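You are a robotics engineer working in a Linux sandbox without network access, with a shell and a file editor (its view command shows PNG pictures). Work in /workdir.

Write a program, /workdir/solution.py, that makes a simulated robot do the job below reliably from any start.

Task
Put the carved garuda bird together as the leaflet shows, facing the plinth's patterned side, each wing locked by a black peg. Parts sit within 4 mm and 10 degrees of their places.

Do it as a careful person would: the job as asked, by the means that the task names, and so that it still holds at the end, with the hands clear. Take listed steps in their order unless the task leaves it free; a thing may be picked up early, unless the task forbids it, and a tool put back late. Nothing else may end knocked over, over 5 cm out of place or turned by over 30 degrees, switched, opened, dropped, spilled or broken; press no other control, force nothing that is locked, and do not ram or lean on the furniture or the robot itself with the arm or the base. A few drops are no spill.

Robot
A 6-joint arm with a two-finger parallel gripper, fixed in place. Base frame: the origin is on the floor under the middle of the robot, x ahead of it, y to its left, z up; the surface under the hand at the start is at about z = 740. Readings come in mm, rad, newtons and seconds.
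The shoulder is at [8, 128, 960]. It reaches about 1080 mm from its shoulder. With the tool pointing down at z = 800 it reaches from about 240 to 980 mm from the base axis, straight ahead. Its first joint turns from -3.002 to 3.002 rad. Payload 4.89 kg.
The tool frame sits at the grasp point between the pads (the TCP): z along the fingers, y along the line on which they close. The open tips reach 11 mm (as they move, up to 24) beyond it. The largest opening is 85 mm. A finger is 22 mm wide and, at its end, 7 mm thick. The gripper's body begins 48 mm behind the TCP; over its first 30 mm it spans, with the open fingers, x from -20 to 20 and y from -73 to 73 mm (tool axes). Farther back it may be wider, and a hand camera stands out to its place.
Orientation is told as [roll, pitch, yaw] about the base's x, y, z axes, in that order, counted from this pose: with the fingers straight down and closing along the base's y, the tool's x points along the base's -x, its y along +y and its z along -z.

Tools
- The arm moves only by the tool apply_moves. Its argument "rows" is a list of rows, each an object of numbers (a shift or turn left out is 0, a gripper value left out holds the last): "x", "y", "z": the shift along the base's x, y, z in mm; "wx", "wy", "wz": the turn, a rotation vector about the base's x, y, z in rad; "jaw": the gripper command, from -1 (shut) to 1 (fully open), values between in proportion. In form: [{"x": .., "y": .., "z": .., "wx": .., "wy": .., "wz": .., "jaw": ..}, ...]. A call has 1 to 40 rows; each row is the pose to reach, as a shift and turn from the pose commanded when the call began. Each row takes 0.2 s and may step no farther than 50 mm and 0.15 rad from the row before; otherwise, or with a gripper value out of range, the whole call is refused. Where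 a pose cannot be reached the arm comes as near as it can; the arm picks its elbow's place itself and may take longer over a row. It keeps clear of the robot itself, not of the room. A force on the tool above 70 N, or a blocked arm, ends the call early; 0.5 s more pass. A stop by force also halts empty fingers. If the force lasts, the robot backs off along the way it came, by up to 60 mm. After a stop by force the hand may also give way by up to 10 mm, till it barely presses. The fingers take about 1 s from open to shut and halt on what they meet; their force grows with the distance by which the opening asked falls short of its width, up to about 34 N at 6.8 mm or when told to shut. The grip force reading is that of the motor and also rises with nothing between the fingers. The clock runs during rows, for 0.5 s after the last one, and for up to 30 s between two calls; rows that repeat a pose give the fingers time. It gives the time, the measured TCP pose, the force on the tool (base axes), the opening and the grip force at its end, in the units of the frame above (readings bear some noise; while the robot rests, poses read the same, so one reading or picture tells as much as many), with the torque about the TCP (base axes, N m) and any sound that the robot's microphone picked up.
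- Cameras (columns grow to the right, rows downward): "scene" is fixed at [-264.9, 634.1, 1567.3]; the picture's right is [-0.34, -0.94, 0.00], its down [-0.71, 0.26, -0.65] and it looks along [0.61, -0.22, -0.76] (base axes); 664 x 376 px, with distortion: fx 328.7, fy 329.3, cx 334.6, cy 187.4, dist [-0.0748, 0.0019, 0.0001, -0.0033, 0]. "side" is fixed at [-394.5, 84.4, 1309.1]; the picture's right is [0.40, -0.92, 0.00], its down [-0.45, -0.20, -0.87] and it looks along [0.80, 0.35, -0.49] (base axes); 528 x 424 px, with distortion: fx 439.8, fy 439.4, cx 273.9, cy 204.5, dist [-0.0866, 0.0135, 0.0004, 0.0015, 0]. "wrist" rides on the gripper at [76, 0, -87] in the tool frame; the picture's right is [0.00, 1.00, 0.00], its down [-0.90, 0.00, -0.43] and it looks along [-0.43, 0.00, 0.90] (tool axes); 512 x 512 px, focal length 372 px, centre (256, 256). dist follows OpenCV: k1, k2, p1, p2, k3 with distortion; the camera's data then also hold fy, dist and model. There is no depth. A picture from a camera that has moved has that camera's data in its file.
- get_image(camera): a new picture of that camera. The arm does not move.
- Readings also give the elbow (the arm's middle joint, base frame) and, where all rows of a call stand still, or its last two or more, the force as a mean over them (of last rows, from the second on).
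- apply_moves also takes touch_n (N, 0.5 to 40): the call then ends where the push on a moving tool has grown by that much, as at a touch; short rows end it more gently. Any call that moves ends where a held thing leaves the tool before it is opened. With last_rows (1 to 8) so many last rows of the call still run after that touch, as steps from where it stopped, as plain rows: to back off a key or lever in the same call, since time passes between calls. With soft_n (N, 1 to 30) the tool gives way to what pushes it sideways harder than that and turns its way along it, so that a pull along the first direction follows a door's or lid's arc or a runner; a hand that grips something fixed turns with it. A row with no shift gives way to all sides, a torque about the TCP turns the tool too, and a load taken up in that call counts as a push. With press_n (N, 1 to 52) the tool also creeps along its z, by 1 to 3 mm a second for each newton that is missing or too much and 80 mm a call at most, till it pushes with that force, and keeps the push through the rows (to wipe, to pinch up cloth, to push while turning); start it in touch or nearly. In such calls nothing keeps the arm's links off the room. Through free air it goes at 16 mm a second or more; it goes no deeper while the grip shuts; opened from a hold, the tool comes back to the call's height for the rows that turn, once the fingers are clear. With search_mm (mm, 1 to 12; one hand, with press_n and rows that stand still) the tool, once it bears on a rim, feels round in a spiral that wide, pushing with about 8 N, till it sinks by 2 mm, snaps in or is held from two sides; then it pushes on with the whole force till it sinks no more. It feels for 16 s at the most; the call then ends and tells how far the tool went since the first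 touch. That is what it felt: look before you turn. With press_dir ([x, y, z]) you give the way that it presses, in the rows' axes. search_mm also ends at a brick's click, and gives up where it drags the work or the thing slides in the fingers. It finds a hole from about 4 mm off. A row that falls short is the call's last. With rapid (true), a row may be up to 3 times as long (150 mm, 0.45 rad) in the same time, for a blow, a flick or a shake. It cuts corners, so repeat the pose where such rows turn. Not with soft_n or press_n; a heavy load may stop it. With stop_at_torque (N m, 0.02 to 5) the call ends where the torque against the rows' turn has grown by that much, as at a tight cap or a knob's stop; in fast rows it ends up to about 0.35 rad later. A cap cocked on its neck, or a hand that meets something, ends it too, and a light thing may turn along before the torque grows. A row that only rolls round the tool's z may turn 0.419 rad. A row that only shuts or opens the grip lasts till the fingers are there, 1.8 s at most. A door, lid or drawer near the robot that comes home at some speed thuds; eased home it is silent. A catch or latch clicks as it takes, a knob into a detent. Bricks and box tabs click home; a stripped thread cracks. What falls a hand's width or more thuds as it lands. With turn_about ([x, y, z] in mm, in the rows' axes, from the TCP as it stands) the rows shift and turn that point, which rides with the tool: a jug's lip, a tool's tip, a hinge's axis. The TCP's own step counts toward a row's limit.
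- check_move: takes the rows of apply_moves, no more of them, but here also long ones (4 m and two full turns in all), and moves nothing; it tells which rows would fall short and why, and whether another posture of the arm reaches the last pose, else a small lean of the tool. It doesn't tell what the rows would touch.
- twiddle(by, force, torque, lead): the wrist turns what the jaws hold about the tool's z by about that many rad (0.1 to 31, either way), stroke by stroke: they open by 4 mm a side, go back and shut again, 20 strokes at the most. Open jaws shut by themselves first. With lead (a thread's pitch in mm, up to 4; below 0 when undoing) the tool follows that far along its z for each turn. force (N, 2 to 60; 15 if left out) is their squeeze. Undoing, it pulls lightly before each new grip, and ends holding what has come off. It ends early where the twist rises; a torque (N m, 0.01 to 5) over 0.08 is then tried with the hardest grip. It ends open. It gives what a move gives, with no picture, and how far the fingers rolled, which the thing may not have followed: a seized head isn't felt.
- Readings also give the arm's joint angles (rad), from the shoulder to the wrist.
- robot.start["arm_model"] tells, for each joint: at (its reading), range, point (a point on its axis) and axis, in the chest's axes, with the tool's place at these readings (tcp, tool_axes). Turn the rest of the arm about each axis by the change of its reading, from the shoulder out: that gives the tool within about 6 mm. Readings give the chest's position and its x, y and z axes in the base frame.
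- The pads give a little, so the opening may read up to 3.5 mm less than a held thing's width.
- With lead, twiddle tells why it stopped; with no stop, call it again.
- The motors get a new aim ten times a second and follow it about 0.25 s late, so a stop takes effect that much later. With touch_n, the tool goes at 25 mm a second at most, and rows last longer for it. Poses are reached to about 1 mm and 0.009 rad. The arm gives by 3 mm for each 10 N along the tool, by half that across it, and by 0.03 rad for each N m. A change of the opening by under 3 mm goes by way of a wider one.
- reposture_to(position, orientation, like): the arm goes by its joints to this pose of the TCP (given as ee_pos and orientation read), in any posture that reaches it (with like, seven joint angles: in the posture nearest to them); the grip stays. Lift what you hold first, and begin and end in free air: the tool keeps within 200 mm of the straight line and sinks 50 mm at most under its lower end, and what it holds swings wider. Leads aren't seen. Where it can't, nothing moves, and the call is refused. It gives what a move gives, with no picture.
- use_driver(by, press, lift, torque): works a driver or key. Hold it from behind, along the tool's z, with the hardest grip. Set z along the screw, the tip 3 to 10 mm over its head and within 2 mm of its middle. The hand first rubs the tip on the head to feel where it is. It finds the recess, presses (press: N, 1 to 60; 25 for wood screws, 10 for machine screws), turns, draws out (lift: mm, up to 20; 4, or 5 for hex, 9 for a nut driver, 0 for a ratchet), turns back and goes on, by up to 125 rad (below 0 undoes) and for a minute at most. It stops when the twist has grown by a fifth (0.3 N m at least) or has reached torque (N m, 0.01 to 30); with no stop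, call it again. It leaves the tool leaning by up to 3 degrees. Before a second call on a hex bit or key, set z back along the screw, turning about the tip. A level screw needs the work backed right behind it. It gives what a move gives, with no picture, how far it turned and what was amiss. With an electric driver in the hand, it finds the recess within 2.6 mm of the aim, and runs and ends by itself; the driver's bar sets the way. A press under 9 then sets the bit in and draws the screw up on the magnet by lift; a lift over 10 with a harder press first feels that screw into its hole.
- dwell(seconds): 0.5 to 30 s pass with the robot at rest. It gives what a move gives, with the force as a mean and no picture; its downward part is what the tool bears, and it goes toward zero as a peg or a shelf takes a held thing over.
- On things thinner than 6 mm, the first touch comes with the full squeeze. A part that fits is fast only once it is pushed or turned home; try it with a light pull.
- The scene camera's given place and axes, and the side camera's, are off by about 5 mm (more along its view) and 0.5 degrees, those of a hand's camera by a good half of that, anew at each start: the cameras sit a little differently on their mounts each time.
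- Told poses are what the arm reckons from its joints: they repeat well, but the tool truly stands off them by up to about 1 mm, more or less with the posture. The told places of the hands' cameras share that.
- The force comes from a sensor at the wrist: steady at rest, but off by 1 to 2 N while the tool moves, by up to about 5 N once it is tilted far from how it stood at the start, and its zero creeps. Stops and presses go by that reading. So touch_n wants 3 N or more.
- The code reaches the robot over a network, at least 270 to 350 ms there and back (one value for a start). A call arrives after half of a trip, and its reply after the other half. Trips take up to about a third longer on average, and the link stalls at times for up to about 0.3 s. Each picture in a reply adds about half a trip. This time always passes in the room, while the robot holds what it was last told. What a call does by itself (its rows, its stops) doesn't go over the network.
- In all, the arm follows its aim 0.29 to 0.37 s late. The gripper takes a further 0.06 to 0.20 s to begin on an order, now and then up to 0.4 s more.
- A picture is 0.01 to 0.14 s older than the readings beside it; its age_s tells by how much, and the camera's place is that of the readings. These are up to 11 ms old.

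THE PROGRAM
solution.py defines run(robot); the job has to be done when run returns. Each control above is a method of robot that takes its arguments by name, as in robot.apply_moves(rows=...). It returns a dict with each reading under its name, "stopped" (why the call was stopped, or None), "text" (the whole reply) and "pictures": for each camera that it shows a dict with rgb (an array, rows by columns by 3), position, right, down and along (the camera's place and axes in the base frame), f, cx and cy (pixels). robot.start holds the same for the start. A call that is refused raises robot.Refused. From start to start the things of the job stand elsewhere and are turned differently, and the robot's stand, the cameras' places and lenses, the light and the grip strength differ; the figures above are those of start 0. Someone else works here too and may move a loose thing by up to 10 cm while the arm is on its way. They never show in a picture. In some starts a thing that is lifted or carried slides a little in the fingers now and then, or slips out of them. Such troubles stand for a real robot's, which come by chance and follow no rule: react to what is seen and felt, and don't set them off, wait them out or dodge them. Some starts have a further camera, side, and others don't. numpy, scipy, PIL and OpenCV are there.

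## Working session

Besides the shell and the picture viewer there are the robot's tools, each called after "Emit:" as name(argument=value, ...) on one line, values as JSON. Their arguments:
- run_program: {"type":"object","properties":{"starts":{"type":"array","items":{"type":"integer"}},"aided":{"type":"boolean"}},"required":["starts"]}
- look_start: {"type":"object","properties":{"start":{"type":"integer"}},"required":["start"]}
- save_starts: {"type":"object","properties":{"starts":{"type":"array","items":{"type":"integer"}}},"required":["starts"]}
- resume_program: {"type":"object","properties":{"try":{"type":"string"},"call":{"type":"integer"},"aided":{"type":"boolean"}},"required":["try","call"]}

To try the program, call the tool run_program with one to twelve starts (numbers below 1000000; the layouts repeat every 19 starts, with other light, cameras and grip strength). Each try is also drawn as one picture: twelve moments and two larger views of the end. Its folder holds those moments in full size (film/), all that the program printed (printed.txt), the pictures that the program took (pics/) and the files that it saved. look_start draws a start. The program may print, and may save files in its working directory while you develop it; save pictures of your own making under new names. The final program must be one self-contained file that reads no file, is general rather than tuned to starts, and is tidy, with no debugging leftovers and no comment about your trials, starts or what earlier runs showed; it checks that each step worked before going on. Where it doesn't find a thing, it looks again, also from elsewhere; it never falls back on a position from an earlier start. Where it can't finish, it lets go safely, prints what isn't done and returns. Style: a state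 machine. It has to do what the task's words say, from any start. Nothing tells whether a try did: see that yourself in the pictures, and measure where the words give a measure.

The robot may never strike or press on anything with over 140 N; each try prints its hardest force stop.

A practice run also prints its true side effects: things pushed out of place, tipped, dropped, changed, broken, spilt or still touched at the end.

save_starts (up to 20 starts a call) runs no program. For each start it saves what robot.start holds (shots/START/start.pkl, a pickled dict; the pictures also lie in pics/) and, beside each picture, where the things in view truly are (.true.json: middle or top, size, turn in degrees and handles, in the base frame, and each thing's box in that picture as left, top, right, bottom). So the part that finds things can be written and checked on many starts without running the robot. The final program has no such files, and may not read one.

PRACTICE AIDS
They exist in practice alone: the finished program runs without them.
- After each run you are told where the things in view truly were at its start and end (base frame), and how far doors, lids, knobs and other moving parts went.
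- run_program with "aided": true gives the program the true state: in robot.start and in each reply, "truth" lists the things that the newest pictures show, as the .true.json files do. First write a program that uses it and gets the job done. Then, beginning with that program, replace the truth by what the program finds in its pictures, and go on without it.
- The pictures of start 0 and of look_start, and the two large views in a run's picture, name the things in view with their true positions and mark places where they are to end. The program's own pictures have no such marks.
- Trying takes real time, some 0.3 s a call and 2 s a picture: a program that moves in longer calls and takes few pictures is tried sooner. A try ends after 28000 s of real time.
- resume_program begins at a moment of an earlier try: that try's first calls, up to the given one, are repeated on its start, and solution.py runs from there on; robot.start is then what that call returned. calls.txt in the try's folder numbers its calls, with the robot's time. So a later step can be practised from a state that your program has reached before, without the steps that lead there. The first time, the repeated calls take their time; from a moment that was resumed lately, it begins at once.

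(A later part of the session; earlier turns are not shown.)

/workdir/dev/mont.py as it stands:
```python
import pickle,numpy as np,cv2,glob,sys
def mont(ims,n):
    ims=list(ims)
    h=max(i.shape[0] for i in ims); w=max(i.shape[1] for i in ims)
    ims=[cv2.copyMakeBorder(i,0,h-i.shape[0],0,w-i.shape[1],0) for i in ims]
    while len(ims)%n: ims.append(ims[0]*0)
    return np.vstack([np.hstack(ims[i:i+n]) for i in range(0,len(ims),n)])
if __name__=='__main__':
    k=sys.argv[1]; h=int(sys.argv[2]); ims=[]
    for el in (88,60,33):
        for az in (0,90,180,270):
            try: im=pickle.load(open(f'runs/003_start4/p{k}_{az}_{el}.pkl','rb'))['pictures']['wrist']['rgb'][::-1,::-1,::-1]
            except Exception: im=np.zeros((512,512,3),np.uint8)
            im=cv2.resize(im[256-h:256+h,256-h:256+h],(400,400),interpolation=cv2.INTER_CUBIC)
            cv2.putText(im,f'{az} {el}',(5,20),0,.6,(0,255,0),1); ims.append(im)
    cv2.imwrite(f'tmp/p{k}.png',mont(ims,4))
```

```bash
cd /workdir && dev/sm 032; for s in 50 53 67; do echo "#### $s"; cut -c1-190 runs/032_start$s/log.txt | head -48; done
```

```text
## 032_start50: END RECOVER undone ['left leg', 'right leg', 'body', 'left wing', 'right wing', 'left peg', 'right peg', 'tail', 'neck', 'head', 'crest'] clock 23.9 cpu 2 real 20 MB 169
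  missing ['plinth', 'wing holder', 'leg holder', 'leaflet', 'wing', 'wing', 'tail', 'body', 'head', 'leg', 'leg', 'neck', 'crest', 'peg', 'peg']
 #2 SURVEY: the table is not in view; #4 SURVEY: the table is not in view; #6 SURVEY: the table is not in view; #8 SURVEY: the table is not in view; #10 SURVEY: the table is not in view; #12 SURVEY: the table is not in view; #14 SURVEY: the table is not in view; #16 SURVEY: the table is not in view; #18 SURVEY: the table is not in view; #20 SURVEY: the table is not in view; #22 SURVEY: the table is not in view; #24 SURVEY: the table is not in view;
## 032_start51: END DONE undone [] clock 1175.2 cpu 159 real 1052 MB 264
 #174 wing press 1; #192 wing press 1; #228 wing press 1; #258 SET_DOWN peg; #316 SET_DOWN peg; #448 INSERT: the neck does not go in; #407 neck sights 21; #452 SET_DOWN neck; #478 neck sights 5;
## 032_start52: END DONE undone [] clock 888.8 cpu 113 real 756 MB 271
 #179 wing press 1; #215 wing press 1; #372 PICK: the head has been moved; #380 SEARCH head; #389 SEARCH head;
## 032_start53: END SURVEY undone ['left leg', 'right leg', 'body', 'left wing', 'right wing', 'left peg', 'right peg', 'tail', 'neck', 'head', 'crest'] clock 52.0 cpu 2 real 33 MB 233
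 #35 TypeError: unsupported operand type(s) for *: 'NoneType' and 'float';
## 032_start54: END DONE undone [] clock 992.7 cpu 124 real 819 MB 263
 #69 SET_DOWN leg; #108 SEARCH leg; #141 leg press 1; #242 wing press 1; #278 wing press 1; #304 PICK: something is in the way to the peg;
## 032_start55: END RECOVER undone ['body', 'left wing', 'right wing', 'left peg', 'right peg', 'tail', 'neck', 'head', 'crest'] clock 1009.3 cpu 143 real 898 MB 282
 #177 wing press 1; #213 wing press 1; #277 SET_DOWN peg; #303 INSERT: the bird is not where it was; #307 SET_DOWN peg; #333 INSERT: the bird is not where it was; #337 SET_DOWN peg; #363 INSERT: the bird is not where it was; #367 SET_DOWN peg; #392 peg sights 7; #429 SEARCH peg; #484 CARRY: there is no way to carry the body; #485 CARRY: there is no way to carry the body; #486 CARRY: there is no way to carry the body; #487 CARRY: there is no way to carry the body; #488 CARRY: there is no way to carry the body;
## 032_start56: END RECOVER undone ['right peg', 'tail', 'neck', 'head', 'crest'] clock 853.0 cpu 159 real 800 MB 297
 #175 wing press 1; #186 SEARCH wing; #219 wing press 1; #230 SEARCH wing; #263 wing press 1; #298 wing press 1; #328 SET_DOWN peg; #373 SHOVE: the peg is out of reach; #380 SHOVE: the peg is out of reach; #387 SHOVE: the peg is out of reach; #394 SHOVE: the peg is out of reach; #401 SHOVE: the peg is out of reach; #408 SHOVE: the peg is out of reach; #415 SHOVE: the peg is out of reach; #425 SHOVE: the peg is out of reach; #432 SHOVE: the peg is out of reach; #439 SHOVE: the peg is out of reach; #446 SHOVE: the peg is out of reach; #456 SHOVE: the peg is out of reach;
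## 032_start59: END DONE undone [] clock 911.4 cpu 115 real 779 MB 290
 #124 LOCATE: the body is not where it was; #125 SEARCH body; #191 wing press 1; #227 wing press 1; #290 SET_DOWN peg;
## 032_start60: END DONE undone [] clock 964.5 cpu 128 real 833 MB 257
 #173 wing press 1; #209 wing press 1; #239 SET_DOWN peg; #297 SET_DOWN peg; #412 LOCATE: the head is not where it was; #413 SEARCH head;
## 032_start63: END DONE undone [] clock 886.2 cpu 127 real 788 MB 265
 #178 wing press 1; #213 wing press 1; #243 SET_DOWN peg;
## 032_start65: END RECOVER undone ['right peg', 'tail', 'neck', 'head', 'crest'] clock 690.9 cpu 125 real 622 MB 268
 #177 wing press 1; #212 wing press 1; #265 SHOVE: the peg is out of reach; #275 SHOVE: the peg is out of reach; #285 SHOVE: the peg is out of reach; #295 SHOVE: the peg is out of reach; #305 SHOVE: the peg is out of reach; #315 SHOVE: the peg is out of reach; #325 SHOVE: the peg is out of reach; #335 SHOVE: the peg is out of reach; #345 SHOVE: the peg is out of reach; #355 SHOVE: the peg is out of reach; #365 SHOVE: the peg is out of reach; #375 SHOVE: the peg is out of reach;
## 032_start67: END SURVEY undone ['left leg', 'right leg', 'body', 'left wing', 'right wing', 'left peg', 'right peg', 'tail', 'neck', 'head', 'crest'] clock 48.6 cpu 2 real 31 MB 234
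 #32 TypeError: unsupported operand type(s) for *: 'NoneType' and 'float';
#### 50
== SURVEY None #0 clock 0 cpu 0 real 0
    #1 move 3 [0.  0.  4.4] j9.0 tNone -> [331.6, 388.4, 1089.7] F[0.1, -0.1, -0.3] w85.1 
    #2 look eye [ 255.  389. 1177.]
SURVEY: the table is not in view
  mount [0. 0. 0.] [0. 0. 0.] missing ['plinth', 'wing holder', 'leg holder', 'leaflet', 'wing', 'wing', 'tail', 'body', 'head', 'leg', 'leg', 'neck', 'crest', 'peg', 'peg']
== RECOVER None #2 clock 1.4 cpu 1 real 1
== SURVEY None #2 clock 1.4 cpu 1 real 1
    #3 move 3 [0.  0.  0.2] j9.0 tNone -> [331.7, 388.4, 1089.7] F[0.0, 0.3, -0.5] w85.1 
    #4 look eye [ 255.  389. 1177.]
SURVEY: the table is not in view
  mount [0. 0. 0.] [0. 0. 0.] missing ['plinth', 'wing holder', 'leg holder', 'leaflet', 'wing', 'wing', 'tail', 'body', 'head', 'leg', 'leg', 'neck', 'crest', 'peg', 'peg']
== RECOVER None #4 clock 3.7 cpu 1 real 3
== SURVEY None #4 clock 3.7 cpu 1 real 3
    #5 move 3 [0.  0.  0.2] j9.0 tNone -> [331.7, 388.5, 1090.6] F[0.0, -0.1, -0.3] w85.1 
    #6 look eye [ 255.  389. 1178.]
SURVEY: the table is not in view
  mount [0. 0. 0.] [0. 0. 0.] missing ['plinth', 'wing holder', 'leg holder', 'leaflet', 'wing', 'wing', 'tail', 'body', 'head', 'leg', 'leg', 'neck', 'crest', 'peg', 'peg']
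== RECOVER None #6 clock 5.9 cpu 1 real 5
== SURVEY None #6 clock 5.9 cpu 1 real 5
    #7 move 2 [0. 0. 0.] j9.0 tNone -> [331.7, 388.5, 1090.6] F[-0.2, -0.3, 0.1] w85.1 
    #8 look eye [ 255.  389. 1178.]
SURVEY: the table is not in view
  mount [0. 0. 0.] [0. 0. 0.] missing ['plinth', 'wing holder', 'leg holder', 'leaflet', 'wing', 'wing', 'tail', 'body', 'head', 'leg', 'leg', 'neck', 'crest', 'peg', 'peg']
== RECOVER None #8 clock 7.9 cpu 1 real 6
== SURVEY None #8 clock 7.9 cpu 1 real 6
    #9 move 2 [0. 0. 0.] j9.0 tNone -> [331.7, 388.5, 1090.6] F[0.1, -0.3, -0.3] w85.1 
    #10 look eye [ 255.  389. 1178.]
SURVEY: the table is not in view
  mount [0. 0. 0.] [0. 0. 0.] missing ['plinth', 'wing holder', 'leg holder', 'leaflet', 'wing', 'wing', 'tail', 'body', 'head', 'leg', 'leg', 'neck', 'crest', 'peg', 'peg']
== RECOVER None #10 clock 9.9 cpu 1 real 8
== SURVEY None #10 clock 9.9 cpu 1 real 8
    #11 move 2 [0. 0. 0.] j9.0 tNone -> [331.7, 388.5, 1090.6] F[-0.2, -0.3, 0.0] w85.1 
    #12 look eye [ 255.  389. 1178.]
SURVEY: the table is not in view
  mount [0. 0. 0.] [0. 0. 0.] missing ['plinth', 'wing holder', 'leg holder', 'leaflet', 'wing', 'wing', 'tail', 'body', 'head', 'leg', 'leg', 'neck', 'crest', 'peg', 'peg']
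== RECOVER None #12 clock 11.9 cpu 1 real 9
== SURVEY None #12 clock 11.9 cpu 1 real 10
    #13 move 2 [0. 0. 0.] j9.0 tNone -> [331.7, 388.5, 1090.6] F[-0.4, -0.1, -0.2] w85.1 
    #14 look eye [ 255.  389. 1178.]
SURVEY: the table is not in view
  mount [0. 0. 0.] [0. 0. 0.] missing ['plinth', 'wing holder', 'leg holder', 'leaflet', 'wing', 'wing', 'tail', 'body', 'head', 'leg', 'leg', 'neck', 'crest', 'peg', 'peg']
== RECOVER None #14 clock 13.9 cpu 1 real 11
== SURVEY None #14 clock 13.9 cpu 1 real 11
    #15 move 2 [0. 0. 0.] j9.0 tNone -> [331.7, 388.5, 1090.6] F[-0.5, -0.2, 0.2] w85.1 
    #16 look eye [ 255.  389. 1178.]
SURVEY: the table is not in view
  mount [0. 0. 0.] [0. 0. 0.] missing ['plinth', 'wing holder', 'leg holder', 'leaflet', 'wing', 'wing', 'tail', 'body', 'head', 'leg', 'leg', 'neck', 'crest', 'peg', 'peg']
== RECOVER None #16 clock 15.9 cpu 1 real 13
#### 53
== SURVEY None #0 clock 0 cpu 0 real 0
    #1 move 3 [ 0.   0.  11.4] j9.0 tNone -> [520.5, 300.3, 1089.8] F[-0.7, -0.5, -0.5] w85.2 
    #2 look eye [ 444.  301. 1177.]
    #4 move 4 [-67.6 112.  -10.8] j9.0 tNone -> [453.0, 412.4, 1079.4] F[0.1, -0.4, 0.1] w85.2 
    #5 look eye [ 404.  400. 1184.]
    #7 move 7 [-232.7  107.3   -0.3] j9.0 tNone -> [220.2, 520.2, 1079.1] F[0.4, -1.2, -0.2] w85.2 
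    #8 look eye [ 184.  485. 1183.]
    #10 move 10 [ -7.1 252.4  -0.1] j9.0 tNone -> [212.9, 772.4, 1078.3] F[0.1, -1.3, 0.2] w85.2 
    #11 look eye [ 164.  759. 1183.]
    #13 move 8 [-237.2 -126.7    0.3] j9.0 tNone -> [-24.5, 645.3, 1079.4] F[0.7, -0.5, -0.6] w85.2 
    #14 look eye [ -68.  621. 1183.]
    #16 move 7 [ -59.8 -240.1   -0.1] j9.0 tNone -> [-83.9, 404.9, 1079.1] F[0.6, -0.2, 0.4] w85.2 
    #17 look eye [-127.  381. 1183.]
    #19 move 37 [782.3 156.8  -1.6] j9.0 tNone -> [698.4, 562.2, 1077.2] F[-2.9, 1.5, -0.9] w85.2 
    #20 look eye [ 712.  586. 1190.]
    #22 move 10 [ 164.1 -344.3    0.1] j9.0 tNone -> [862.7, 217.8, 1077.2] F[-2.3, 0.1, -0.2] w85.2 
    #23 look eye [ 886.  232. 1189.]
    #25 move 13 [-488.8  105.9    2. ] j9.0 tNone -> [373.8, 323.4, 1079.6] F[-0.7, 0.4, -0.6] w85.2 
    #26 look eye [ 399.  367. 1184.]
    #28 move 11 [215.1 354.2  -1.9] j9.0 tNone -> [588.3, 678.2, 1077.0] F[-0.8, 2.3, -0.7] w85.2 
    #29 look eye [ 596.  705. 1190.]
    #31 move 13 [-507.3  124.2   -0.1] j9.0 tNone -> [81.9, 801.7, 1077.9] F[0.2, 2.1, 0.3] w85.2 
    #32 look eye [  68.  826. 1190.]
    #34 move 25 [ 716.5 -753.7   -0.2] j9.0 tNone -> [798.0, 48.3, 1077.5] F[-2.8, -0.4, -1.3] w85.2 
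    #35 look eye [ 825.   56. 1189.]
Traceback (most recent call last):
  File "solution.py", line 2602, in run
    NOW = state.name; last, state = state, job.step(state)
                                           ~~~~~~~~^^^^^^^
  File "solution.py", line 2202, in step
    return getattr(self, state.name.lower())()
           ~~~~~~~~~~~~~~~~~~~~~~~~~~~~~~~~~^^
  File "solution.py", line 2216, in survey
    views = lookout.survey()
  File "solution.py", line 2033, in survey
    view = next(filter(None, fresh), None)
  File "solution.py", line 2032, in <genexpr>
    fresh = (self.view_of(spot, 450, 80, space) for spot in spots[:40:2])
             ~~~~~~~~~~~~^^^^^^^^^^^^^^^^^^^^^^
  File "solution.py", line 2007, in view_of
    if self.arm.travel(tool, space, WIDE_OPEN):
       ~~~~~~~~~~~~~~~^^^^^^^^^^^^^^^^^^^^^^^^
  File "solution.py", line 1735, in travel
    if self.can_follow(way):
       ~~~~~~~~~~~~~~~^^^^^
  File "solution.py", line 1684, in can_follow
    reply = self.robot.check_move(rows=self.rows([poses[k] for k in picks]))
  File "solution.py", line 2545, in call
#### 67
== SURVEY None #0 clock 0 cpu 0 real 0
    #1 move 4 [ 0.   0.  41.7] j9.0 tNone -> [330.6, -308.4, 1090.2] F[0.1, -0.4, -0.6] w85.1 
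    #2 look eye [ 254. -309. 1177.]
    #4 move 29 [359.2  99.1 -12.7] j9.0 tNone -> [690.3, -208.9, 1077.4] F[-0.1, 0.8, -0.6] w85.1 
    #5 look eye [ 708. -229. 1190.]
    #7 move 8 [174.7  75.6   1.4] j9.0 tNone -> [864.4, -133.1, 1078.7] F[-0.3, 0.2, -0.6] w85.1 
    #8 look eye [ 907. -158. 1183.]
    #10 move 8 [-237.   186.3    0. ] j9.0 tNone -> [627.3, 52.7, 1078.5] F[0.4, 0.4, -0.2] w85.1 
    #11 look eye [ 676.   39. 1182.]
    #13 move 8 [-119.1  247.4    0.3] j9.0 tNone -> [508.5, 300.4, 1079.0] F[0.3, -0.4, -0.3] w85.1 
    #14 look eye [ 558.  300. 1183.]
    #16 move 7 [170.2 168.7  -1.6] j9.0 tNone -> [678.2, 468.6, 1077.2] F[0.1, -0.4, -0.2] w85.1 
    #17 look eye [ 704.  476. 1190.]
    #19 move 10 [-353.8  -94.8    1.5] j9.0 tNone -> [324.6, 374.0, 1079.2] F[0.7, -0.3, -0.2] w85.1 
    #20 look eye [ 367.  399. 1184.]
    #22 move 14 [ 534.1 -182.8   -1.7] j9.0 tNone -> [859.3, 190.8, 1077.0] F[0.0, 0.3, -0.3] w85.1 
    #23 look eye [ 885.  184. 1189.]
    #25 move 16 [-100.1 -633.7    0.3] j9.0 tNone -> [759.0, -442.9, 1077.0] F[-0.1, 1.5, -0.8] w85.1 
    #26 look eye [ 773. -467. 1189.]
    #28 move 24 [-260.6  983.6  -18.3] j9.0 tNone -> [497.9, 541.3, 1059.2] F[0.9, -1.1, 0.6] w85.1 
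    #29 look eye [ 499.  542. 1175.]
    #31 move 15 [   1.9 -620.7   19.7] j9.0 tNone -> [499.9, -79.7, 1078.8] F[0.0, 0.8, -0.6] w85.1 
    #32 look eye [ 535. -116. 1183.]
Traceback (most recent call last):
  File "solution.py", line 2602, in run
    NOW = state.name; last, state = state, job.step(state)
                                           ~~~~~~~~^^^^^^^
  File "solution.py", line 2202, in step
    return getattr(self, state.name.lower())()
           ~~~~~~~~~~~~~~~~~~~~~~~~~~~~~~~~~^^
  File "solution.py", line 2216, in survey
    views = lookout.survey()
  File "solution.py", line 2033, in survey
    view = next(filter(None, fresh), None)
  File "solution.py", line 2032, in <genexpr>
    fresh = (self.view_of(spot, 450, 80, space) for spot in spots[:40:2])
             ~~~~~~~~~~~~^^^^^^^^^^^^^^^^^^^^^^
  File "solution.py", line 2007, in view_of
    if self.arm.travel(tool, space, WIDE_OPEN):
       ~~~~~~~~~~~~~~~^^^^^^^^^^^^^^^^^^^^^^^^
  File "solution.py", line 1735, in travel
    if self.can_follow(way):
       ~~~~~~~~~~~~~~~^^^^^
  File "solution.py", line 1684, in can_follow
    reply = self.robot.check_move(rows=self.rows([poses[k] for k in picks]))
  File "solution.py", line 2545, in call
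    print(f'    #{s.n} check q', np.round(joints_for(T), 3).tolist(), o['text'][:200])
                                 ~~~~~~~~^^^^^^^^^^^^^^^^^^
```

```bash
cd /workdir && sed -i "s/np.round(joints_for(T), 3).tolist()/joints_for(T)/" dev/trace.py; ls runs/032_start50/pics | head -8; cat src/e_pictures.py
```

```text
000_scene.json
000_scene.png
000_side.json
000_side.png
000_wrist.json
000_wrist.png
002_wrist.json
002_wrist.png


# ----------------------------------------------------------------------------
# Pictures, and what they should show.
# ----------------------------------------------------------------------------

# Each paint runs along a line in the plane of log(red / green) and log(blue / green).
PAINTS = np.array([[(-0.15, 0.14), (-0.28, 0.26)], [(0.14, -0.26), (0.27, -0.47)],
                   [(0.29, -0.20), (0.40, -0.38)], [(0.43, -0.21), (0.64, -0.54)],
                   [(0.50, -0.02), (1.10, -0.13)], [(0.20, -0.63), (0.40, -1.30)],
                   [(0.00, 0.01), (0.07, -0.08)]])
TABLE_HUE = np.array([-0.17, 0.17])
HUE_STEP = 0.012


def ramp(values, zero, one):
    return np.clip((values - zero) / (one - zero), 0, 1)


def hues_of(rgb):
    logs = np.log(cv2.GaussianBlur(rgb.astype(np.float32), (0, 0), 0.7) + 4)
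    return logs[..., ::2] - logs[..., 1:2]


def colour_cast(rgb):
    """How far the camera shifts hues, judged by the blue table."""
    hues = hues_of(rgb)
    blue = hues[(hues[..., 1] - hues[..., 0] > 0.15) & (rgb[..., 1] > 50)]
    return np.median(blue, axis=0) - TABLE_HUE if len(blue) > 2000 else np.zeros(2)


@functools.cache
def paint_table():
    """For a grid of hues, how likely each paint is."""
    steps = (np.arange(256) - 127.5) * HUE_STEP
    hues = np.stack(np.meshgrid(steps, steps, indexing='ij'), -1)[:, :, None] - PAINTS[:, 0]
    spans = PAINTS[:, 1] - PAINTS[:, 0]
    along = np.clip((hues * spans).sum(-1) / (spans ** 2).sum(-1), 0, 1)
    squares = ((hues - along[..., None] * spans) ** 2).sum(-1)
    weights = (1 + squares / 0.12 ** 2) ** -3.0
    return (weights / weights.sum(-1, keepdims=True)).astype(np.float32)


def colour_maps(rgb, cast):
    """For each pixel, from 0 to 255, how well it suits each colour of the shapes."""
    hues = hues_of(rgb) - cast
    index = np.clip(hues / HUE_STEP + 128, 0, 255).astype(int)
    *paints, grey = np.moveaxis(paint_table()[index[..., 0], index[..., 1]], -1, 0)
    light = cv2.GaussianBlur(rgb[..., 0].astype(np.float32), (0, 0), 0.7)
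    around = cv2.morphologyEx(light, cv2.MORPH_CLOSE, np.ones((45, 45), np.uint8))
    # Red and black take on some of the hue of wood nearby; in full light, wood is nearly white.
    paints[RED] = paints[RED] + paints[RUSSET] * ramp(hues[..., 0], 0.5, 0.72)
    warmth = hues[..., 0] - hues[..., 1]
    tinted = paints[WOOD] * ramp(warmth, 0.62, 0.42) * ramp(light / (around + 1), 0.5, 0.35)
    paints[WOOD] = paints[WOOD] - tinted + grey * ramp(light, 210, 235) * ramp(warmth, 0.03, 0.12)
    grey = grey + tinted
    white, other = grey * ramp(light, 80, 120), 0.7 * (1 - paints[BLUE])
    maps = [*paints, grey * ramp(light, 130, 80), white,
            ramp(light / (around + 1), 0.8, 0.55) * (1 - paints[BLUE]),
            paints[BROWN] + paints[WOOD] + paints[GOLD],
            other + 0.3 * white, other, np.ones_like(light)]
    return (np.stack(maps, -1) * 255).astype(np.uint8).reshape(-1, len(maps))


class View:
    """A picture by the hand's camera, with the pose that it was taken from."""

    def __init__(self, picture, opening, mount, cast):
        self.rgb = picture['rgb']
        self.height, self.width = self.rgb.shape[:2]
        self.focal, self.middle = picture['f'], np.array([picture['cx'], picture['cy']]) - 0.5
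        axes = Rotation.from_matrix(np.c_[picture['right'], picture['down'], picture['along']])
        self.tool = pose(axes.as_matrix(), picture['position']) @ inverse(CAMERA_MOUNT)
        self.hand = hand_at(self.tool, opening)
        self.pose = self.tool @ mount
        self.maps = colour_maps(self.rgb, cast)

    @property
    def eye(self):
        return self.pose[:3, 3]

    def local(self, points):
        return (points - self.eye) @ self.pose[:3, :3]

    def pixels(self, local):
        return local[..., :2] / np.maximum(local[..., 2:], 1) * self.focal + self.middle

    def project(self, points):
        return self.pixels(self.local(points))

    def index(self, pixels):
        """The nearest pixels' numbers; 0, a pixel that is never used, if out of the picture."""
        column, row = np.moveaxis((pixels + 0.5).astype(np.int32), -1, 0)
        inside = (column > 0) & (column < self.width) & (row > 0) & (row < self.height)
        return (row * self.width + column) * inside

    def suits(self, index, colours):
        return self.maps.take(index * self.maps.shape[1] + colours) * np.float32(1 / 255)

    def grain(self):
        """For each pixel, how clear an edge it lies on, as a vector at twice the edge's angle."""
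        logs = np.log(cv2.GaussianBlur(self.rgb.astype(np.float32), (0, 0), 0.8) + 25)
        down, right = np.gradient(logs, axis=(0, 1))
        doubled = np.stack([right ** 2 - down ** 2, 2 * right * down], -1).sum(2)
        slope = np.sqrt(np.linalg.norm(doubled, axis=-1)) + 1e-6
        return doubled / (slope * (cv2.GaussianBlur(slope, (0, 0), 2.2) + 0.02))[..., None]

    def sample(self, pixels):
        return cv2.remap(self.rgb, pixels.astype(np.float32), None, cv2.INTER_CUBIC,
                         borderMode=cv2.BORDER_REPLICATE).astype(np.float32)


class Canvas:
    """What a view shows if some things are where they are thought to be."""

    NEAREST = 5.0

    def __init__(self, view, things):
        self.view = view
        self.depth = np.full((view.height, view.width), 1e4, np.float32)
        self.colour = np.full(self.depth.shape, ROOM, np.uint8)
        self.draw(view.hand)
        self.depth = cv2.erode(self.depth, np.ones((5, 5), np.uint8))
        self.depth[0, 0] = -1e4
        self.colour[self.depth < 1e4] = HAND
        for thing in things:
            self.draw(thing)

    def plus(self, thing):
        canvas = copy.copy(self)
        canvas.depth, canvas.colour = self.depth.copy(), self.colour.copy()
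        canvas.draw(thing)
        return canvas

    def draw(self, thing):
        view = self.view
        frame = inverse(view.pose) @ thing.pose
        eye = inverse(frame)[:3, 3]
        for piece in thing.shape.pieces:
            rows, columns = self.covered(apply(frame, piece.ends))
            planes = piece.planes[piece.front(eye)]
            if len(rows) and len(planes):
                slopes = -planes[:, :3] @ frame[:3, :3].T / (planes @ np.r_[eye, 1])[:, None]
                rays = (np.array([columns, rows]) - view.middle[:, None]) / view.focal
                nearness = (slopes[:, :2] @ rays + slopes[:, 2:]).min(0)
                depth = 1 / np.maximum(nearness, 1 / apply(frame, piece.vertices)[:, 2].max())
                seen = depth < self.depth[rows, columns]
                self.depth[rows[seen], columns[seen]] = depth[seen]
                self.colour[rows[seen], columns[seen]] = piece.colour

    def covered(self, ends):
        """The rows and columns of the pixels within a convex piece, given its edges."""
        ahead = ends[..., 2] > self.NEAREST
        a, b = np.moveaxis(ends[ahead[:, 0] != ahead[:, 1]], 1, 0)
        cuts = a + (b - a) * (self.NEAREST - a[:, 2:]) / (b - a)[:, 2:]
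        corners = self.view.pixels(np.vstack([ends[ahead], cuts]))
        low = np.maximum(corners.min(0, initial=1e6), 0).astype(int)
        size = np.minimum(corners.max(0, initial=-2) + 2, self.depth.shape[::-1]).astype(int) - low
        if size.min() <= 0:
            return (), ()
        mask = np.zeros(size[::-1], np.uint8)
        cv2.fillConvexPoly(mask, cv2.convexHull(((corners - low) * 8).astype(np.int32)), 1, shift=3)
        return rows + low[1], columns + low[0]

    def surplus(self, index, colours):
        """By how much some colours suit some pixels better than those drawn there."""
        return self.view.suits(index, colours) - self.view.suits(index, self.colour.take(index))

    def shows(self, local, slack=4.0):
        """The pixel numbers of points in the camera's axes, and whether each can be seen."""
        index = self.view.index(self.view.pixels(local))
        return index, self.depth.take(index) > local[..., 2] - slack


class Outline:
    """Points along the edges by which a thing stands out in a view."""

    def __init__(self, thing, backdrop, spacing=3.0):
        self.view = view = backdrop.view
        eye = apply(inverse(thing.pose), view.eye)
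        edges = [piece.outline(eye) for piece in thing.shape.pieces]
        counts = [len(ends) for ends in edges]
        colours = np.repeat([piece.colour for piece in thing.shape.pieces], counts)
        hubs = np.repeat([piece.vertices.mean(0) for piece in thing.shape.pieces], counts, axis=0)
        ends, hubs = apply(thing.pose, np.vstack(edges)), apply(thing.pose, hubs)
        spans = np.diff(view.project(ends), axis=1)[:, 0]
        lengths = np.minimum(np.linalg.norm(spans, axis=1), view.width)
        stations = np.arange(spacing / 2, lengths.sum(), spacing)
        edge = np.searchsorted(np.cumsum(lengths), stations)
        share = ((np.cumsum(lengths)[edge] - stations) / lengths[edge])[:, None]
        points = ends[edge, 0] * share + ends[edge, 1] * (1 - share)
        local = view.local(points)
        pixels, depth = view.pixels(local), local[:, 2]
        normals = unit(spans[edge, ::-1] * (1, -1))
        normals *= np.sign(((pixels - view.project(hubs[edge])) * normals).sum(1))[:, None]

        canvas = backdrop.plus(thing)
        inner, outer = view.index(pixels - 1.5 * normals), view.index(pixels + 2 * normals)
        inside, outside = canvas.colour.take(inner), canvas.colour.take(outer)
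        behind = canvas.depth.take(outer) - depth
        slack = 1 + 4 * depth / view.focal
        keep = ((inside == colours[edge]) & (outside != HAND) & (behind > -slack)
                & ((inside != outside) | (behind > 2 * slack)))
        self.points, self.pixels, self.normals = points[keep], pixels[keep], normals[keep]
        self.inside, self.outside = inside[keep], outside[keep]

    def measure(self, reach, plain=0.3):
        """How many pixels farther out the picture has each edge, and how sure that is.

        An edge with the same colour on both sides is at most as sure as `plain`.
        """
        view, count = self.view, len(self.points)
        if not count:
            return np.zeros(0), np.zeros(0)
        steps = np.arange(-reach - 3, reach + 3.1, 0.5)
        line = self.pixels[:, None] + self.normals[:, None] * steps[:, None]
        along = (self.normals[:, ::-1] * (1, -1))[:, None]
        shades = sum(view.sample(line + k * along) for k in (-1, 0, 1)) / 3
        slope = np.linalg.norm(ndimage.gaussian_filter1d(shades, 1.2, axis=1, order=1), axis=2)
        index = view.index(line)
        lead = view.suits(index, self.inside[:, None]) - view.suits(index, self.outside[:, None])
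        change = ramp(np.roll(lead, 5, axis=1) - np.roll(lead, -5, axis=1), 0.1, 0.8)
        change[self.inside == self.outside] = plain if reach < 4 else 0.0
        peaks = (slope >= np.roll(slope, 1, axis=1)) & (slope > np.roll(slope, -1, axis=1))
        sure = peaks * change * ramp(slope, 1, 4) * (np.abs(steps) <= reach)
        best = (sure * np.sqrt(slope) * np.exp(-0.5 * (steps / reach) ** 2)).argmax(1)
        before, peak, after = (slope[np.arange(count), best + k] for k in (-1, 0, 1))
        fine = 0.25 * (before - after) / np.minimum(before - 2 * peak + after, -1e-6)
        return steps[best] + np.clip(fine, -0.5, 0.5), sure[np.arange(count), best]

    def rates(self, pivot):
        """Pixels that each edge moves outward for a shift, and for a turn about the pivot."""
        local = self.view.local(self.points)
        inward = (self.normals * local[:, :2]).sum(1) / local[:, 2]
        rate = np.c_[self.normals, -inward] * self.view.focal / local[:, 2:]
        rate = rate @ self.view.pose[:3, :3].T
        return np.c_[rate, np.cross(self.points - pivot, rate)]
```

```bash
cd /workdir && rm -f tmp/r.png; python3 - <<'P'
import cv2,glob,numpy as np
fs=sorted(glob.glob('runs/032_start50/pics/*wrist.png'))[:2]+sorted(glob.glob('runs/032_start50/pics/*scene.png'))[:1]
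ims=[cv2.imread(f) for f in fs]
ims=[cv2.resize(i,(int(i.shape[1]*400/i.shape[0]),400)) for i in ims]
cv2.imwrite('tmp/r.png',np.hstack(ims))
P
```

```text
(no output)
```

View /workdir/tmp/r.png

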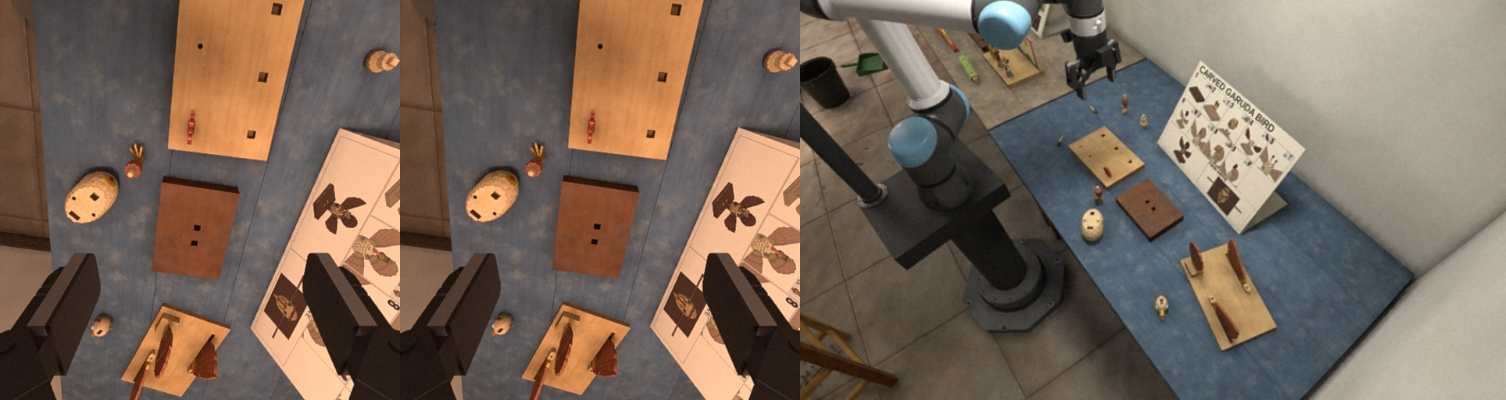

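Emit:
save_starts(starts=[1000,1001,1002,1003,1004,1005,1006,1007,1008,1009,1010,1011,1012,1013,1014,1015,1016,1017,1018,1019])

```text
shots/1000: start.pkl, pics/000_scene.true.json, pics/000_wrist.true.json, pics/000_side.true.json
shots/1001: start.pkl, pics/000_scene.true.json, pics/000_wrist.true.json, pics/000_side.true.json
shots/1002: start.pkl, pics/000_scene.true.json, pics/000_wrist.true.json, pics/000_side.true.json
shots/1003: start.pkl, pics/000_scene.true.json, pics/000_wrist.true.json, pics/000_side.true.json
shots/1004: start.pkl, pics/000_scene.true.json, pics/000_wrist.true.json, pics/000_side.true.json
shots/1005: start.pkl, pics/000_scene.true.json, pics/000_wrist.true.json, pics/000_side.true.json
shots/1006: start.pkl, pics/000_scene.true.json, pics/000_wrist.true.json, pics/000_side.true.json
shots/1007: start.pkl, pics/000_scene.true.json, pics/000_wrist.true.json, pics/000_side.true.json
shots/1008: start.pkl, pics/000_scene.true.json, pics/000_wrist.true.json, pics/000_side.true.json
shots/1009: start.pkl, pics/000_scene.true.json, pics/000_wrist.true.json, pics/000_side.true.json
shots/1010: start.pkl, pics/000_scene.true.json, pics/000_wrist.true.json, pics/000_side.true.json
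shots/1011: start.pkl, pics/000_scene.true.json, pics/000_wrist.true.json, pics/000_side.true.json
shots/1012: start.pkl, pics/000_scene.true.json, pics/000_wrist.true.json, pics/000_side.true.json
shots/1013: start.pkl, pics/000_scene.true.json, pics/000_wrist.true.json, pics/000_side.true.json
shots/1014: start.pkl, pics/000_scene.true.json, pics/000_wrist.true.json, pics/000_side.true.json
shots/1015: start.pkl, pics/000_scene.true.json, pics/000_wrist.true.json, pics/000_side.true.json
shots/1016: start.pkl, pics/000_scene.true.json, pics/000_wrist.true.json, pics/000_side.true.json
shots/1017: start.pkl, pics/000_scene.true.json, pics/000_wrist.true.json, pics/000_side.true.json
shots/1018: start.pkl, pics/000_scene.true.json, pics/000_wrist.true.json, pics/000_side.true.json
shots/1019: start.pkl, pics/000_scene.true.json, pics/000_wrist.true.json, pics/000_side.true.json
```

```bash
cd /workdir && ls shots | tr '\n' ' '; du -sh shots; cat dev/load.py; cat dev/tools.py | head -60
```

```text
0 1 10 1000 1001 1002 1003 1004 1005 1006 1007 1008 1009 1010 1011 1012 1013 1014 1015 1016 1017 1018 1019 11 12 13 14 15 16 17 18 2 3 4 5 6 7 8 9 123M	shots
import glob,pickle,sys,json,time,os
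sys.path.insert(0,'/workdir/dev')
for f in sorted(glob.glob('/workdir/src/*.py')): exec(compile(open(f).read(),f,'exec'))
from mont import mont
np.set_printoptions(precision=2,suppress=True,linewidth=170)
exec(open('/workdir/dev/tools.py').read())
NAMES={'bird plinth':'plinth','carved bird body':'body','bird leg':'leg','carved wing':'wing','black locking peg':'peg','fan-shaped tail':'tail','bird neck':'neck','beaked bird head':'head','red crest':'crest','leg holder':'leg holder','wing holder':'wing holder','bird leaflet':'leaflet'}
TC={'plinth':(0,0,14),'body':(0,-1,28),'leg':(0,-5,40.5),'wing':(51.5,0,33),'peg':(0,0,23.5),'tail':(0,0,55),'neck':(0,0,28),'head':(0,-10,16),'crest':(0,0,22.5),'leg holder':(0,0,11),'wing holder':(0,0,13),'leaflet':(0,0,132.5)}
def true_thing(t):
    k=NAMES[t['name']]
    return Thing(k,upright(t['centre'],t['yaw']*DEG)@turn(EX*t['tilt']*DEG)@shift(*-np.array(TC[k],float)))
def show(t): return f"{t.kind} {np.round(apply(t.pose,TC[t.kind]),1)} yaw {yaw_of(t.pose)/DEG:.1f} tilt {tilt_of(t.pose)/DEG:.1f}"
def overlay(view,things,h=256,size=512,c=None,flip=True,hand=False):
    c=np.array([256,256]) if c is None else np.round(c).astype(int); z=size/2/h
    im=cv2.getRectSubPix(view.rgb,(2*h,2*h),(c[0]-.5,c[1]-.5))
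    im=np.clip(cv2.resize(im,(size,size),interpolation=cv2.INTER_CUBIC),0,255).astype(np.uint8)[:,:,::-1].copy()
    for t in things:
        o=Outline(t,Canvas(view,[o for o in things if o is not t]),max(1.,4/z))
        for p,same in zip((o.pixels-c+h+.5)*z-.5,o.inside==o.outside): cv2.circle(im,tuple(np.round(p*4).astype(int)),2,(255,0,255) if same else (0,255,0),-1,cv2.LINE_AA,2)
    return im[::-1,::-1].copy() if flip else im
def views4(pat,w=85):
    D=pickle.load(open('/workdir/tmp/delta4.pkl','rb')); V=[]
    for fn in sorted(glob.glob(pat)):
        d=pickle.load(open(fn,'rb')); v=View(d['pictures']['wrist'],d.get('last',{}).get('width',w),CAMERA_MOUNT@D,np.array([0,.03])); v.name=fn; v.truth=d.get('truth'); V.append(v)
    return V
TAB=Thing('table',np.eye(4),Shape([box(BLUE,(-400,1200),(100,900),(700,740))]))
def grid(c,r,s=5): 
    a=np.arange(-r,r+1,s); return np.stack(np.meshgrid(a,a),-1).reshape(-1,2)+np.array(c[:2],float)
import inspect
def pfit(fn,sets,prior=1.5,reaches=(5,3,3,2,2,2),others=(),verbose=True):
    """sets: [(views,pose)]"""
    sig=inspect.signature(fn).parameters; names=list(sig); p0=np.array([float(sig[n].default) for n in names]); n=len(p0)
    nv=sum(len(s[0]) for s in sets); x=np.zeros(n+6*len(sets)+2*nv)
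    spread=np.r_[np.full(n,prior),np.tile([9,9,9,.2,.2,.2],len(sets)),np.full(2*nv,.3)]
    BB=[[Canvas(v,[TAB,*(s[2] if len(s)>2 else others)]) for v in s[0]] for s in sets]
    for reach in reaches:
        S=fn(*(p0+x[:n])); E=np.vstack([p.ends for p in S.pieces]); EC=np.concatenate([[p.colour]*len(p.ends) for p in S.pieces]); dE=[]
        for k in range(n):
            S2=fn(*(p0+x[:n]+.02*np.eye(n)[k]))
            def near(p,q):
                d=q.vertices[np.linalg.norm(p.ends[:,:,None]-q.vertices,axis=3).argmin(2)]-p.ends
                return d*(np.linalg.norm(d,axis=2,keepdims=True)<.1)/.02
            dE.append(np.vstack([near(p,q) for p,q in zip(S.pieces,S2.pieces)]))
        dE=np.array(dE).reshape(n,len(E),2,3); R,O,W=[],[],[]; j=0; ths=[]
        for i,(s,B) in enumerate(zip(sets,BB)):
            g=Guess(Thing(fn.__name__,s[1],S),frame=shift(*s[1][:3,3])); c=x[n+6*i:][:6]; th=g.moved(c); ths.append(th)
            for b in B:
                o=Outline(th,b,2.); off,sure=o.measure(reach); r=o.rates(apply(g.frame,c[:3])); P=apply(inverse(th.pose),o.points)
                d=E[:,1]-E[:,0]; a=np.clip(((P[:,None]-E[:,0])*d).sum(2)/(d*d).sum(1),0,1); e=(np.linalg.norm(E[:,0]+a[...,None]*d-P[:,None],axis=2)+(EC!=o.inside[:,None])).argmin(1); a=a[np.arange(len(e)),e][:,None]
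                J=np.zeros((len(P),len(x))); J[:,:n]=np.einsum('knd,nd->nk',dE[:,e,0]*(1-a)+dE[:,e,1]*a,r[:,:3]@th.pose[:3,:3]); J[:,n+6*i:n+6*i+6]=r; q=n+6*len(sets)+2*j; J[:,q:q+2]=o.normals; j+=1
                R.append(J);O.append(off-o.normals@x[q:q+2]);W.append(sure)
        O=np.concatenate(O);W=np.concatenate(W); x+=robust_step(np.vstack(R),O,W*4,reach/3,x,spread)
    if verbose: print(fn.__name__,'res',np.median(abs(O[W>.5])).round(2),','.join(f'{k}={v:.2f}' for k,v in zip(names,p0+x[:n])),[show(t) for t in ths if t.kind in TC])
    return ths
import pickle
def _pid(o):
    if isinstance(o,type) and globals().get(o.__name__) is o and o.__name__ not in('Rotation',): return ('class',o.__name__)
    if isinstance(o,Shape):
        for k,s in SHAPES.items():
            if s is o: return ('shape',k)
    if isinstance(o,Place) and o.name in PLACES: return ('place',o.name)
    if type(o).__name__=='Tap': return ('robot',0)
    if isinstance(o,enum.Enum): return ('state',o.name)
    if isinstance(o,View): return ('view',0)
def dump(o,fn):
    class P(pickle.Pickler):
```

Emit:
save_starts(starts=[1020,1021,1022,1023,1024,1025,1026,1027,1028,1029,1030,1031,1032,1033,1034,1035,1036,1037,1038,1039])

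```text
shots/1020: start.pkl, pics/000_scene.true.json, pics/000_wrist.true.json, pics/000_side.true.json
shots/1021: start.pkl, pics/000_scene.true.json, pics/000_wrist.true.json, pics/000_side.true.json
shots/1022: start.pkl, pics/000_scene.true.json, pics/000_wrist.true.json, pics/000_side.true.json
shots/1023: start.pkl, pics/000_scene.true.json, pics/000_wrist.true.json, pics/000_side.true.json
shots/1024: start.pkl, pics/000_scene.true.json, pics/000_wrist.true.json, pics/000_side.true.json
shots/1025: start.pkl, pics/000_scene.true.json, pics/000_wrist.true.json, pics/000_side.true.json
shots/1026: start.pkl, pics/000_scene.true.json, pics/000_wrist.true.json, pics/000_side.true.json
shots/1027: start.pkl, pics/000_scene.true.json, pics/000_wrist.true.json, pics/000_side.true.json
shots/1028: start.pkl, pics/000_scene.true.json, pics/000_wrist.true.json, pics/000_side.true.json
shots/1029: start.pkl, pics/000_scene.true.json, pics/000_wrist.true.json, pics/000_side.true.json
shots/1030: start.pkl, pics/000_scene.true.json, pics/000_wrist.true.json, pics/000_side.true.json
shots/1031: start.pkl, pics/000_scene.true.json, pics/000_wrist.true.json, pics/000_side.true.json
shots/1032: start.pkl, pics/000_scene.true.json, pics/000_wrist.true.json, pics/000_side.true.json
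shots/1033: start.pkl, pics/000_scene.true.json, pics/000_wrist.true.json, pics/000_side.true.json
shots/1034: start.pkl, pics/000_scene.true.json, pics/000_wrist.true.json, pics/000_side.true.json
shots/1035: start.pkl, pics/000_scene.true.json, pics/000_wrist.true.json, pics/000_side.true.json
shots/1036: start.pkl, pics/000_scene.true.json, pics/000_wrist.true.json, pics/000_side.true.json
shots/1037: start.pkl, pics/000_scene.true.json, pics/000_wrist.true.json, pics/000_side.true.json
shots/1038: start.pkl, pics/000_scene.true.json, pics/000_wrist.true.json, pics/000_side.true.json
shots/1039: start.pkl, pics/000_scene.true.json, pics/000_wrist.true.json, pics/000_side.true.json
```

Emit:
save_starts(starts=[1040,1041,1042,1043,1044,1045,1046,1047,1048,1049,1050,1051,1052,1053,1054,1055,1056,1057,1058,1059])

```text
shots/1040: start.pkl, pics/000_scene.true.json, pics/000_wrist.true.json, pics/000_side.true.json
shots/1041: start.pkl, pics/000_scene.true.json, pics/000_wrist.true.json, pics/000_side.true.json
shots/1042: start.pkl, pics/000_scene.true.json, pics/000_wrist.true.json, pics/000_side.true.json
shots/1043: start.pkl, pics/000_scene.true.json, pics/000_wrist.true.json, pics/000_side.true.json
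shots/1044: start.pkl, pics/000_scene.true.json, pics/000_wrist.true.json, pics/000_side.true.json
shots/1045: start.pkl, pics/000_scene.true.json, pics/000_wrist.true.json, pics/000_side.true.json
shots/1046: start.pkl, pics/000_scene.true.json, pics/000_wrist.true.json, pics/000_side.true.json
shots/1047: start.pkl, pics/000_scene.true.json, pics/000_wrist.true.json, pics/000_side.true.json
shots/1048: start.pkl, pics/000_scene.true.json, pics/000_wrist.true.json, pics/000_side.true.json
shots/1049: start.pkl, pics/000_scene.true.json, pics/000_wrist.true.json, pics/000_side.true.json
shots/1050: start.pkl, pics/000_scene.true.json, pics/000_wrist.true.json, pics/000_side.true.json
shots/1051: start.pkl, pics/000_scene.true.json, pics/000_wrist.true.json, pics/000_side.true.json
shots/1052: start.pkl, pics/000_scene.true.json, pics/000_wrist.true.json, pics/000_side.true.json
shots/1053: start.pkl, pics/000_scene.true.json, pics/000_wrist.true.json, pics/000_side.true.json
shots/1054: start.pkl, pics/000_scene.true.json, pics/000_wrist.true.json, pics/000_side.true.json
shots/1055: start.pkl, pics/000_scene.true.json, pics/000_wrist.true.json, pics/000_side.true.json
shots/1056: start.pkl, pics/000_scene.true.json, pics/000_wrist.true.json, pics/000_side.true.json
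shots/1057: start.pkl, pics/000_scene.true.json, pics/000_wrist.true.json, pics/000_side.true.json
shots/1058: start.pkl, pics/000_scene.true.json, pics/000_wrist.true.json, pics/000_side.true.json
shots/1059: start.pkl, pics/000_scene.true.json, pics/000_wrist.true.json, pics/000_side.true.json
```

Emit:
save_starts(starts=[1060,1061,1062,1063,1064,1065,1066,1067,1068,1069,1070,1071,1072,1073,1074,1075,1076,1077,1078,1079])

```text
shots/1060: start.pkl, pics/000_scene.true.json, pics/000_wrist.true.json, pics/000_side.true.json
shots/1061: start.pkl, pics/000_scene.true.json, pics/000_wrist.true.json, pics/000_side.true.json
shots/1062: start.pkl, pics/000_scene.true.json, pics/000_wrist.true.json, pics/000_side.true.json
shots/1063: start.pkl, pics/000_scene.true.json, pics/000_wrist.true.json, pics/000_side.true.json
shots/1064: start.pkl, pics/000_scene.true.json, pics/000_wrist.true.json, pics/000_side.true.json
shots/1065: start.pkl, pics/000_scene.true.json, pics/000_wrist.true.json, pics/000_side.true.json
shots/1066: start.pkl, pics/000_scene.true.json, pics/000_wrist.true.json, pics/000_side.true.json
shots/1067: start.pkl, pics/000_scene.true.json, pics/000_wrist.true.json, pics/000_side.true.json
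shots/1068: start.pkl, pics/000_scene.true.json, pics/000_wrist.true.json, pics/000_side.true.json
shots/1069: start.pkl, pics/000_scene.true.json, pics/000_wrist.true.json, pics/000_side.true.json
shots/1070: start.pkl, pics/000_scene.true.json, pics/000_wrist.true.json, pics/000_side.true.json
shots/1071: start.pkl, pics/000_scene.true.json, pics/000_wrist.true.json, pics/000_side.true.json
shots/1072: start.pkl, pics/000_scene.true.json, pics/000_wrist.true.json, pics/000_side.true.json
shots/1073: start.pkl, pics/000_scene.true.json, pics/000_wrist.true.json, pics/000_side.true.json
shots/1074: start.pkl, pics/000_scene.true.json, pics/000_wrist.true.json, pics/000_side.true.json
shots/1075: start.pkl, pics/000_scene.true.json, pics/000_wrist.true.json, pics/000_side.true.json
shots/1076: start.pkl, pics/000_scene.true.json, pics/000_wrist.true.json, pics/000_side.true.json
shots/1077: start.pkl, pics/000_scene.true.json, pics/000_wrist.true.json, pics/000_side.true.json
shots/1078: start.pkl, pics/000_scene.true.json, pics/000_wrist.true.json, pics/000_side.true.json
shots/1079: start.pkl, pics/000_scene.true.json, pics/000_wrist.true.json, pics/000_side.true.json
```

Emit:
save_starts(starts=[50,51,52,53,54,55,56,63,65,67,59,60,1080,1081,1082,1083,1084,1085,1086,1087])

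```text
shots/50: start.pkl, pics/000_scene.true.json, pics/000_wrist.true.json, pics/000_side.true.json
shots/51: start.pkl, pics/000_scene.true.json, pics/000_wrist.true.json, pics/000_side.true.json
shots/52: start.pkl, pics/000_scene.true.json, pics/000_wrist.true.json, pics/000_side.true.json
shots/53: start.pkl, pics/000_scene.true.json, pics/000_wrist.true.json, pics/000_side.true.json
shots/54: start.pkl, pics/000_scene.true.json, pics/000_wrist.true.json, pics/000_side.true.json
shots/55: start.pkl, pics/000_scene.true.json, pics/000_wrist.true.json, pics/000_side.true.json
shots/56: start.pkl, pics/000_scene.true.json, pics/000_wrist.true.json, pics/000_side.true.json
shots/63: start.pkl, pics/000_scene.true.json, pics/000_wrist.true.json, pics/000_side.true.json
shots/65: start.pkl, pics/000_scene.true.json, pics/000_wrist.true.json, pics/000_side.true.json
shots/67: start.pkl, pics/000_scene.true.json, pics/000_wrist.true.json, pics/000_side.true.json
shots/59: start.pkl, pics/000_scene.true.json, pics/000_wrist.true.json, pics/000_side.true.json
shots/60: start.pkl, pics/000_scene.true.json, pics/000_wrist.true.json, pics/000_side.true.json
shots/1080: start.pkl, pics/000_scene.true.json, pics/000_wrist.true.json, pics/000_side.true.json
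shots/1081: start.pkl, pics/000_scene.true.json, pics/000_wrist.true.json, pics/000_side.true.json
shots/1082: start.pkl, pics/000_scene.true.json, pics/000_wrist.true.json, pics/000_side.true.json
shots/1083: start.pkl, pics/000_scene.true.json, pics/000_wrist.true.json, pics/000_side.true.json
shots/1084: start.pkl, pics/000_scene.true.json, pics/000_wrist.true.json, pics/000_side.true.json
shots/1085: start.pkl, pics/000_scene.true.json, pics/000_wrist.true.json, pics/000_side.true.json
shots/1086: start.pkl, pics/000_scene.true.json, pics/000_wrist.true.json, pics/000_side.true.json
shots/1087: start.pkl, pics/000_scene.true.json, pics/000_wrist.true.json, pics/000_side.true.json
```

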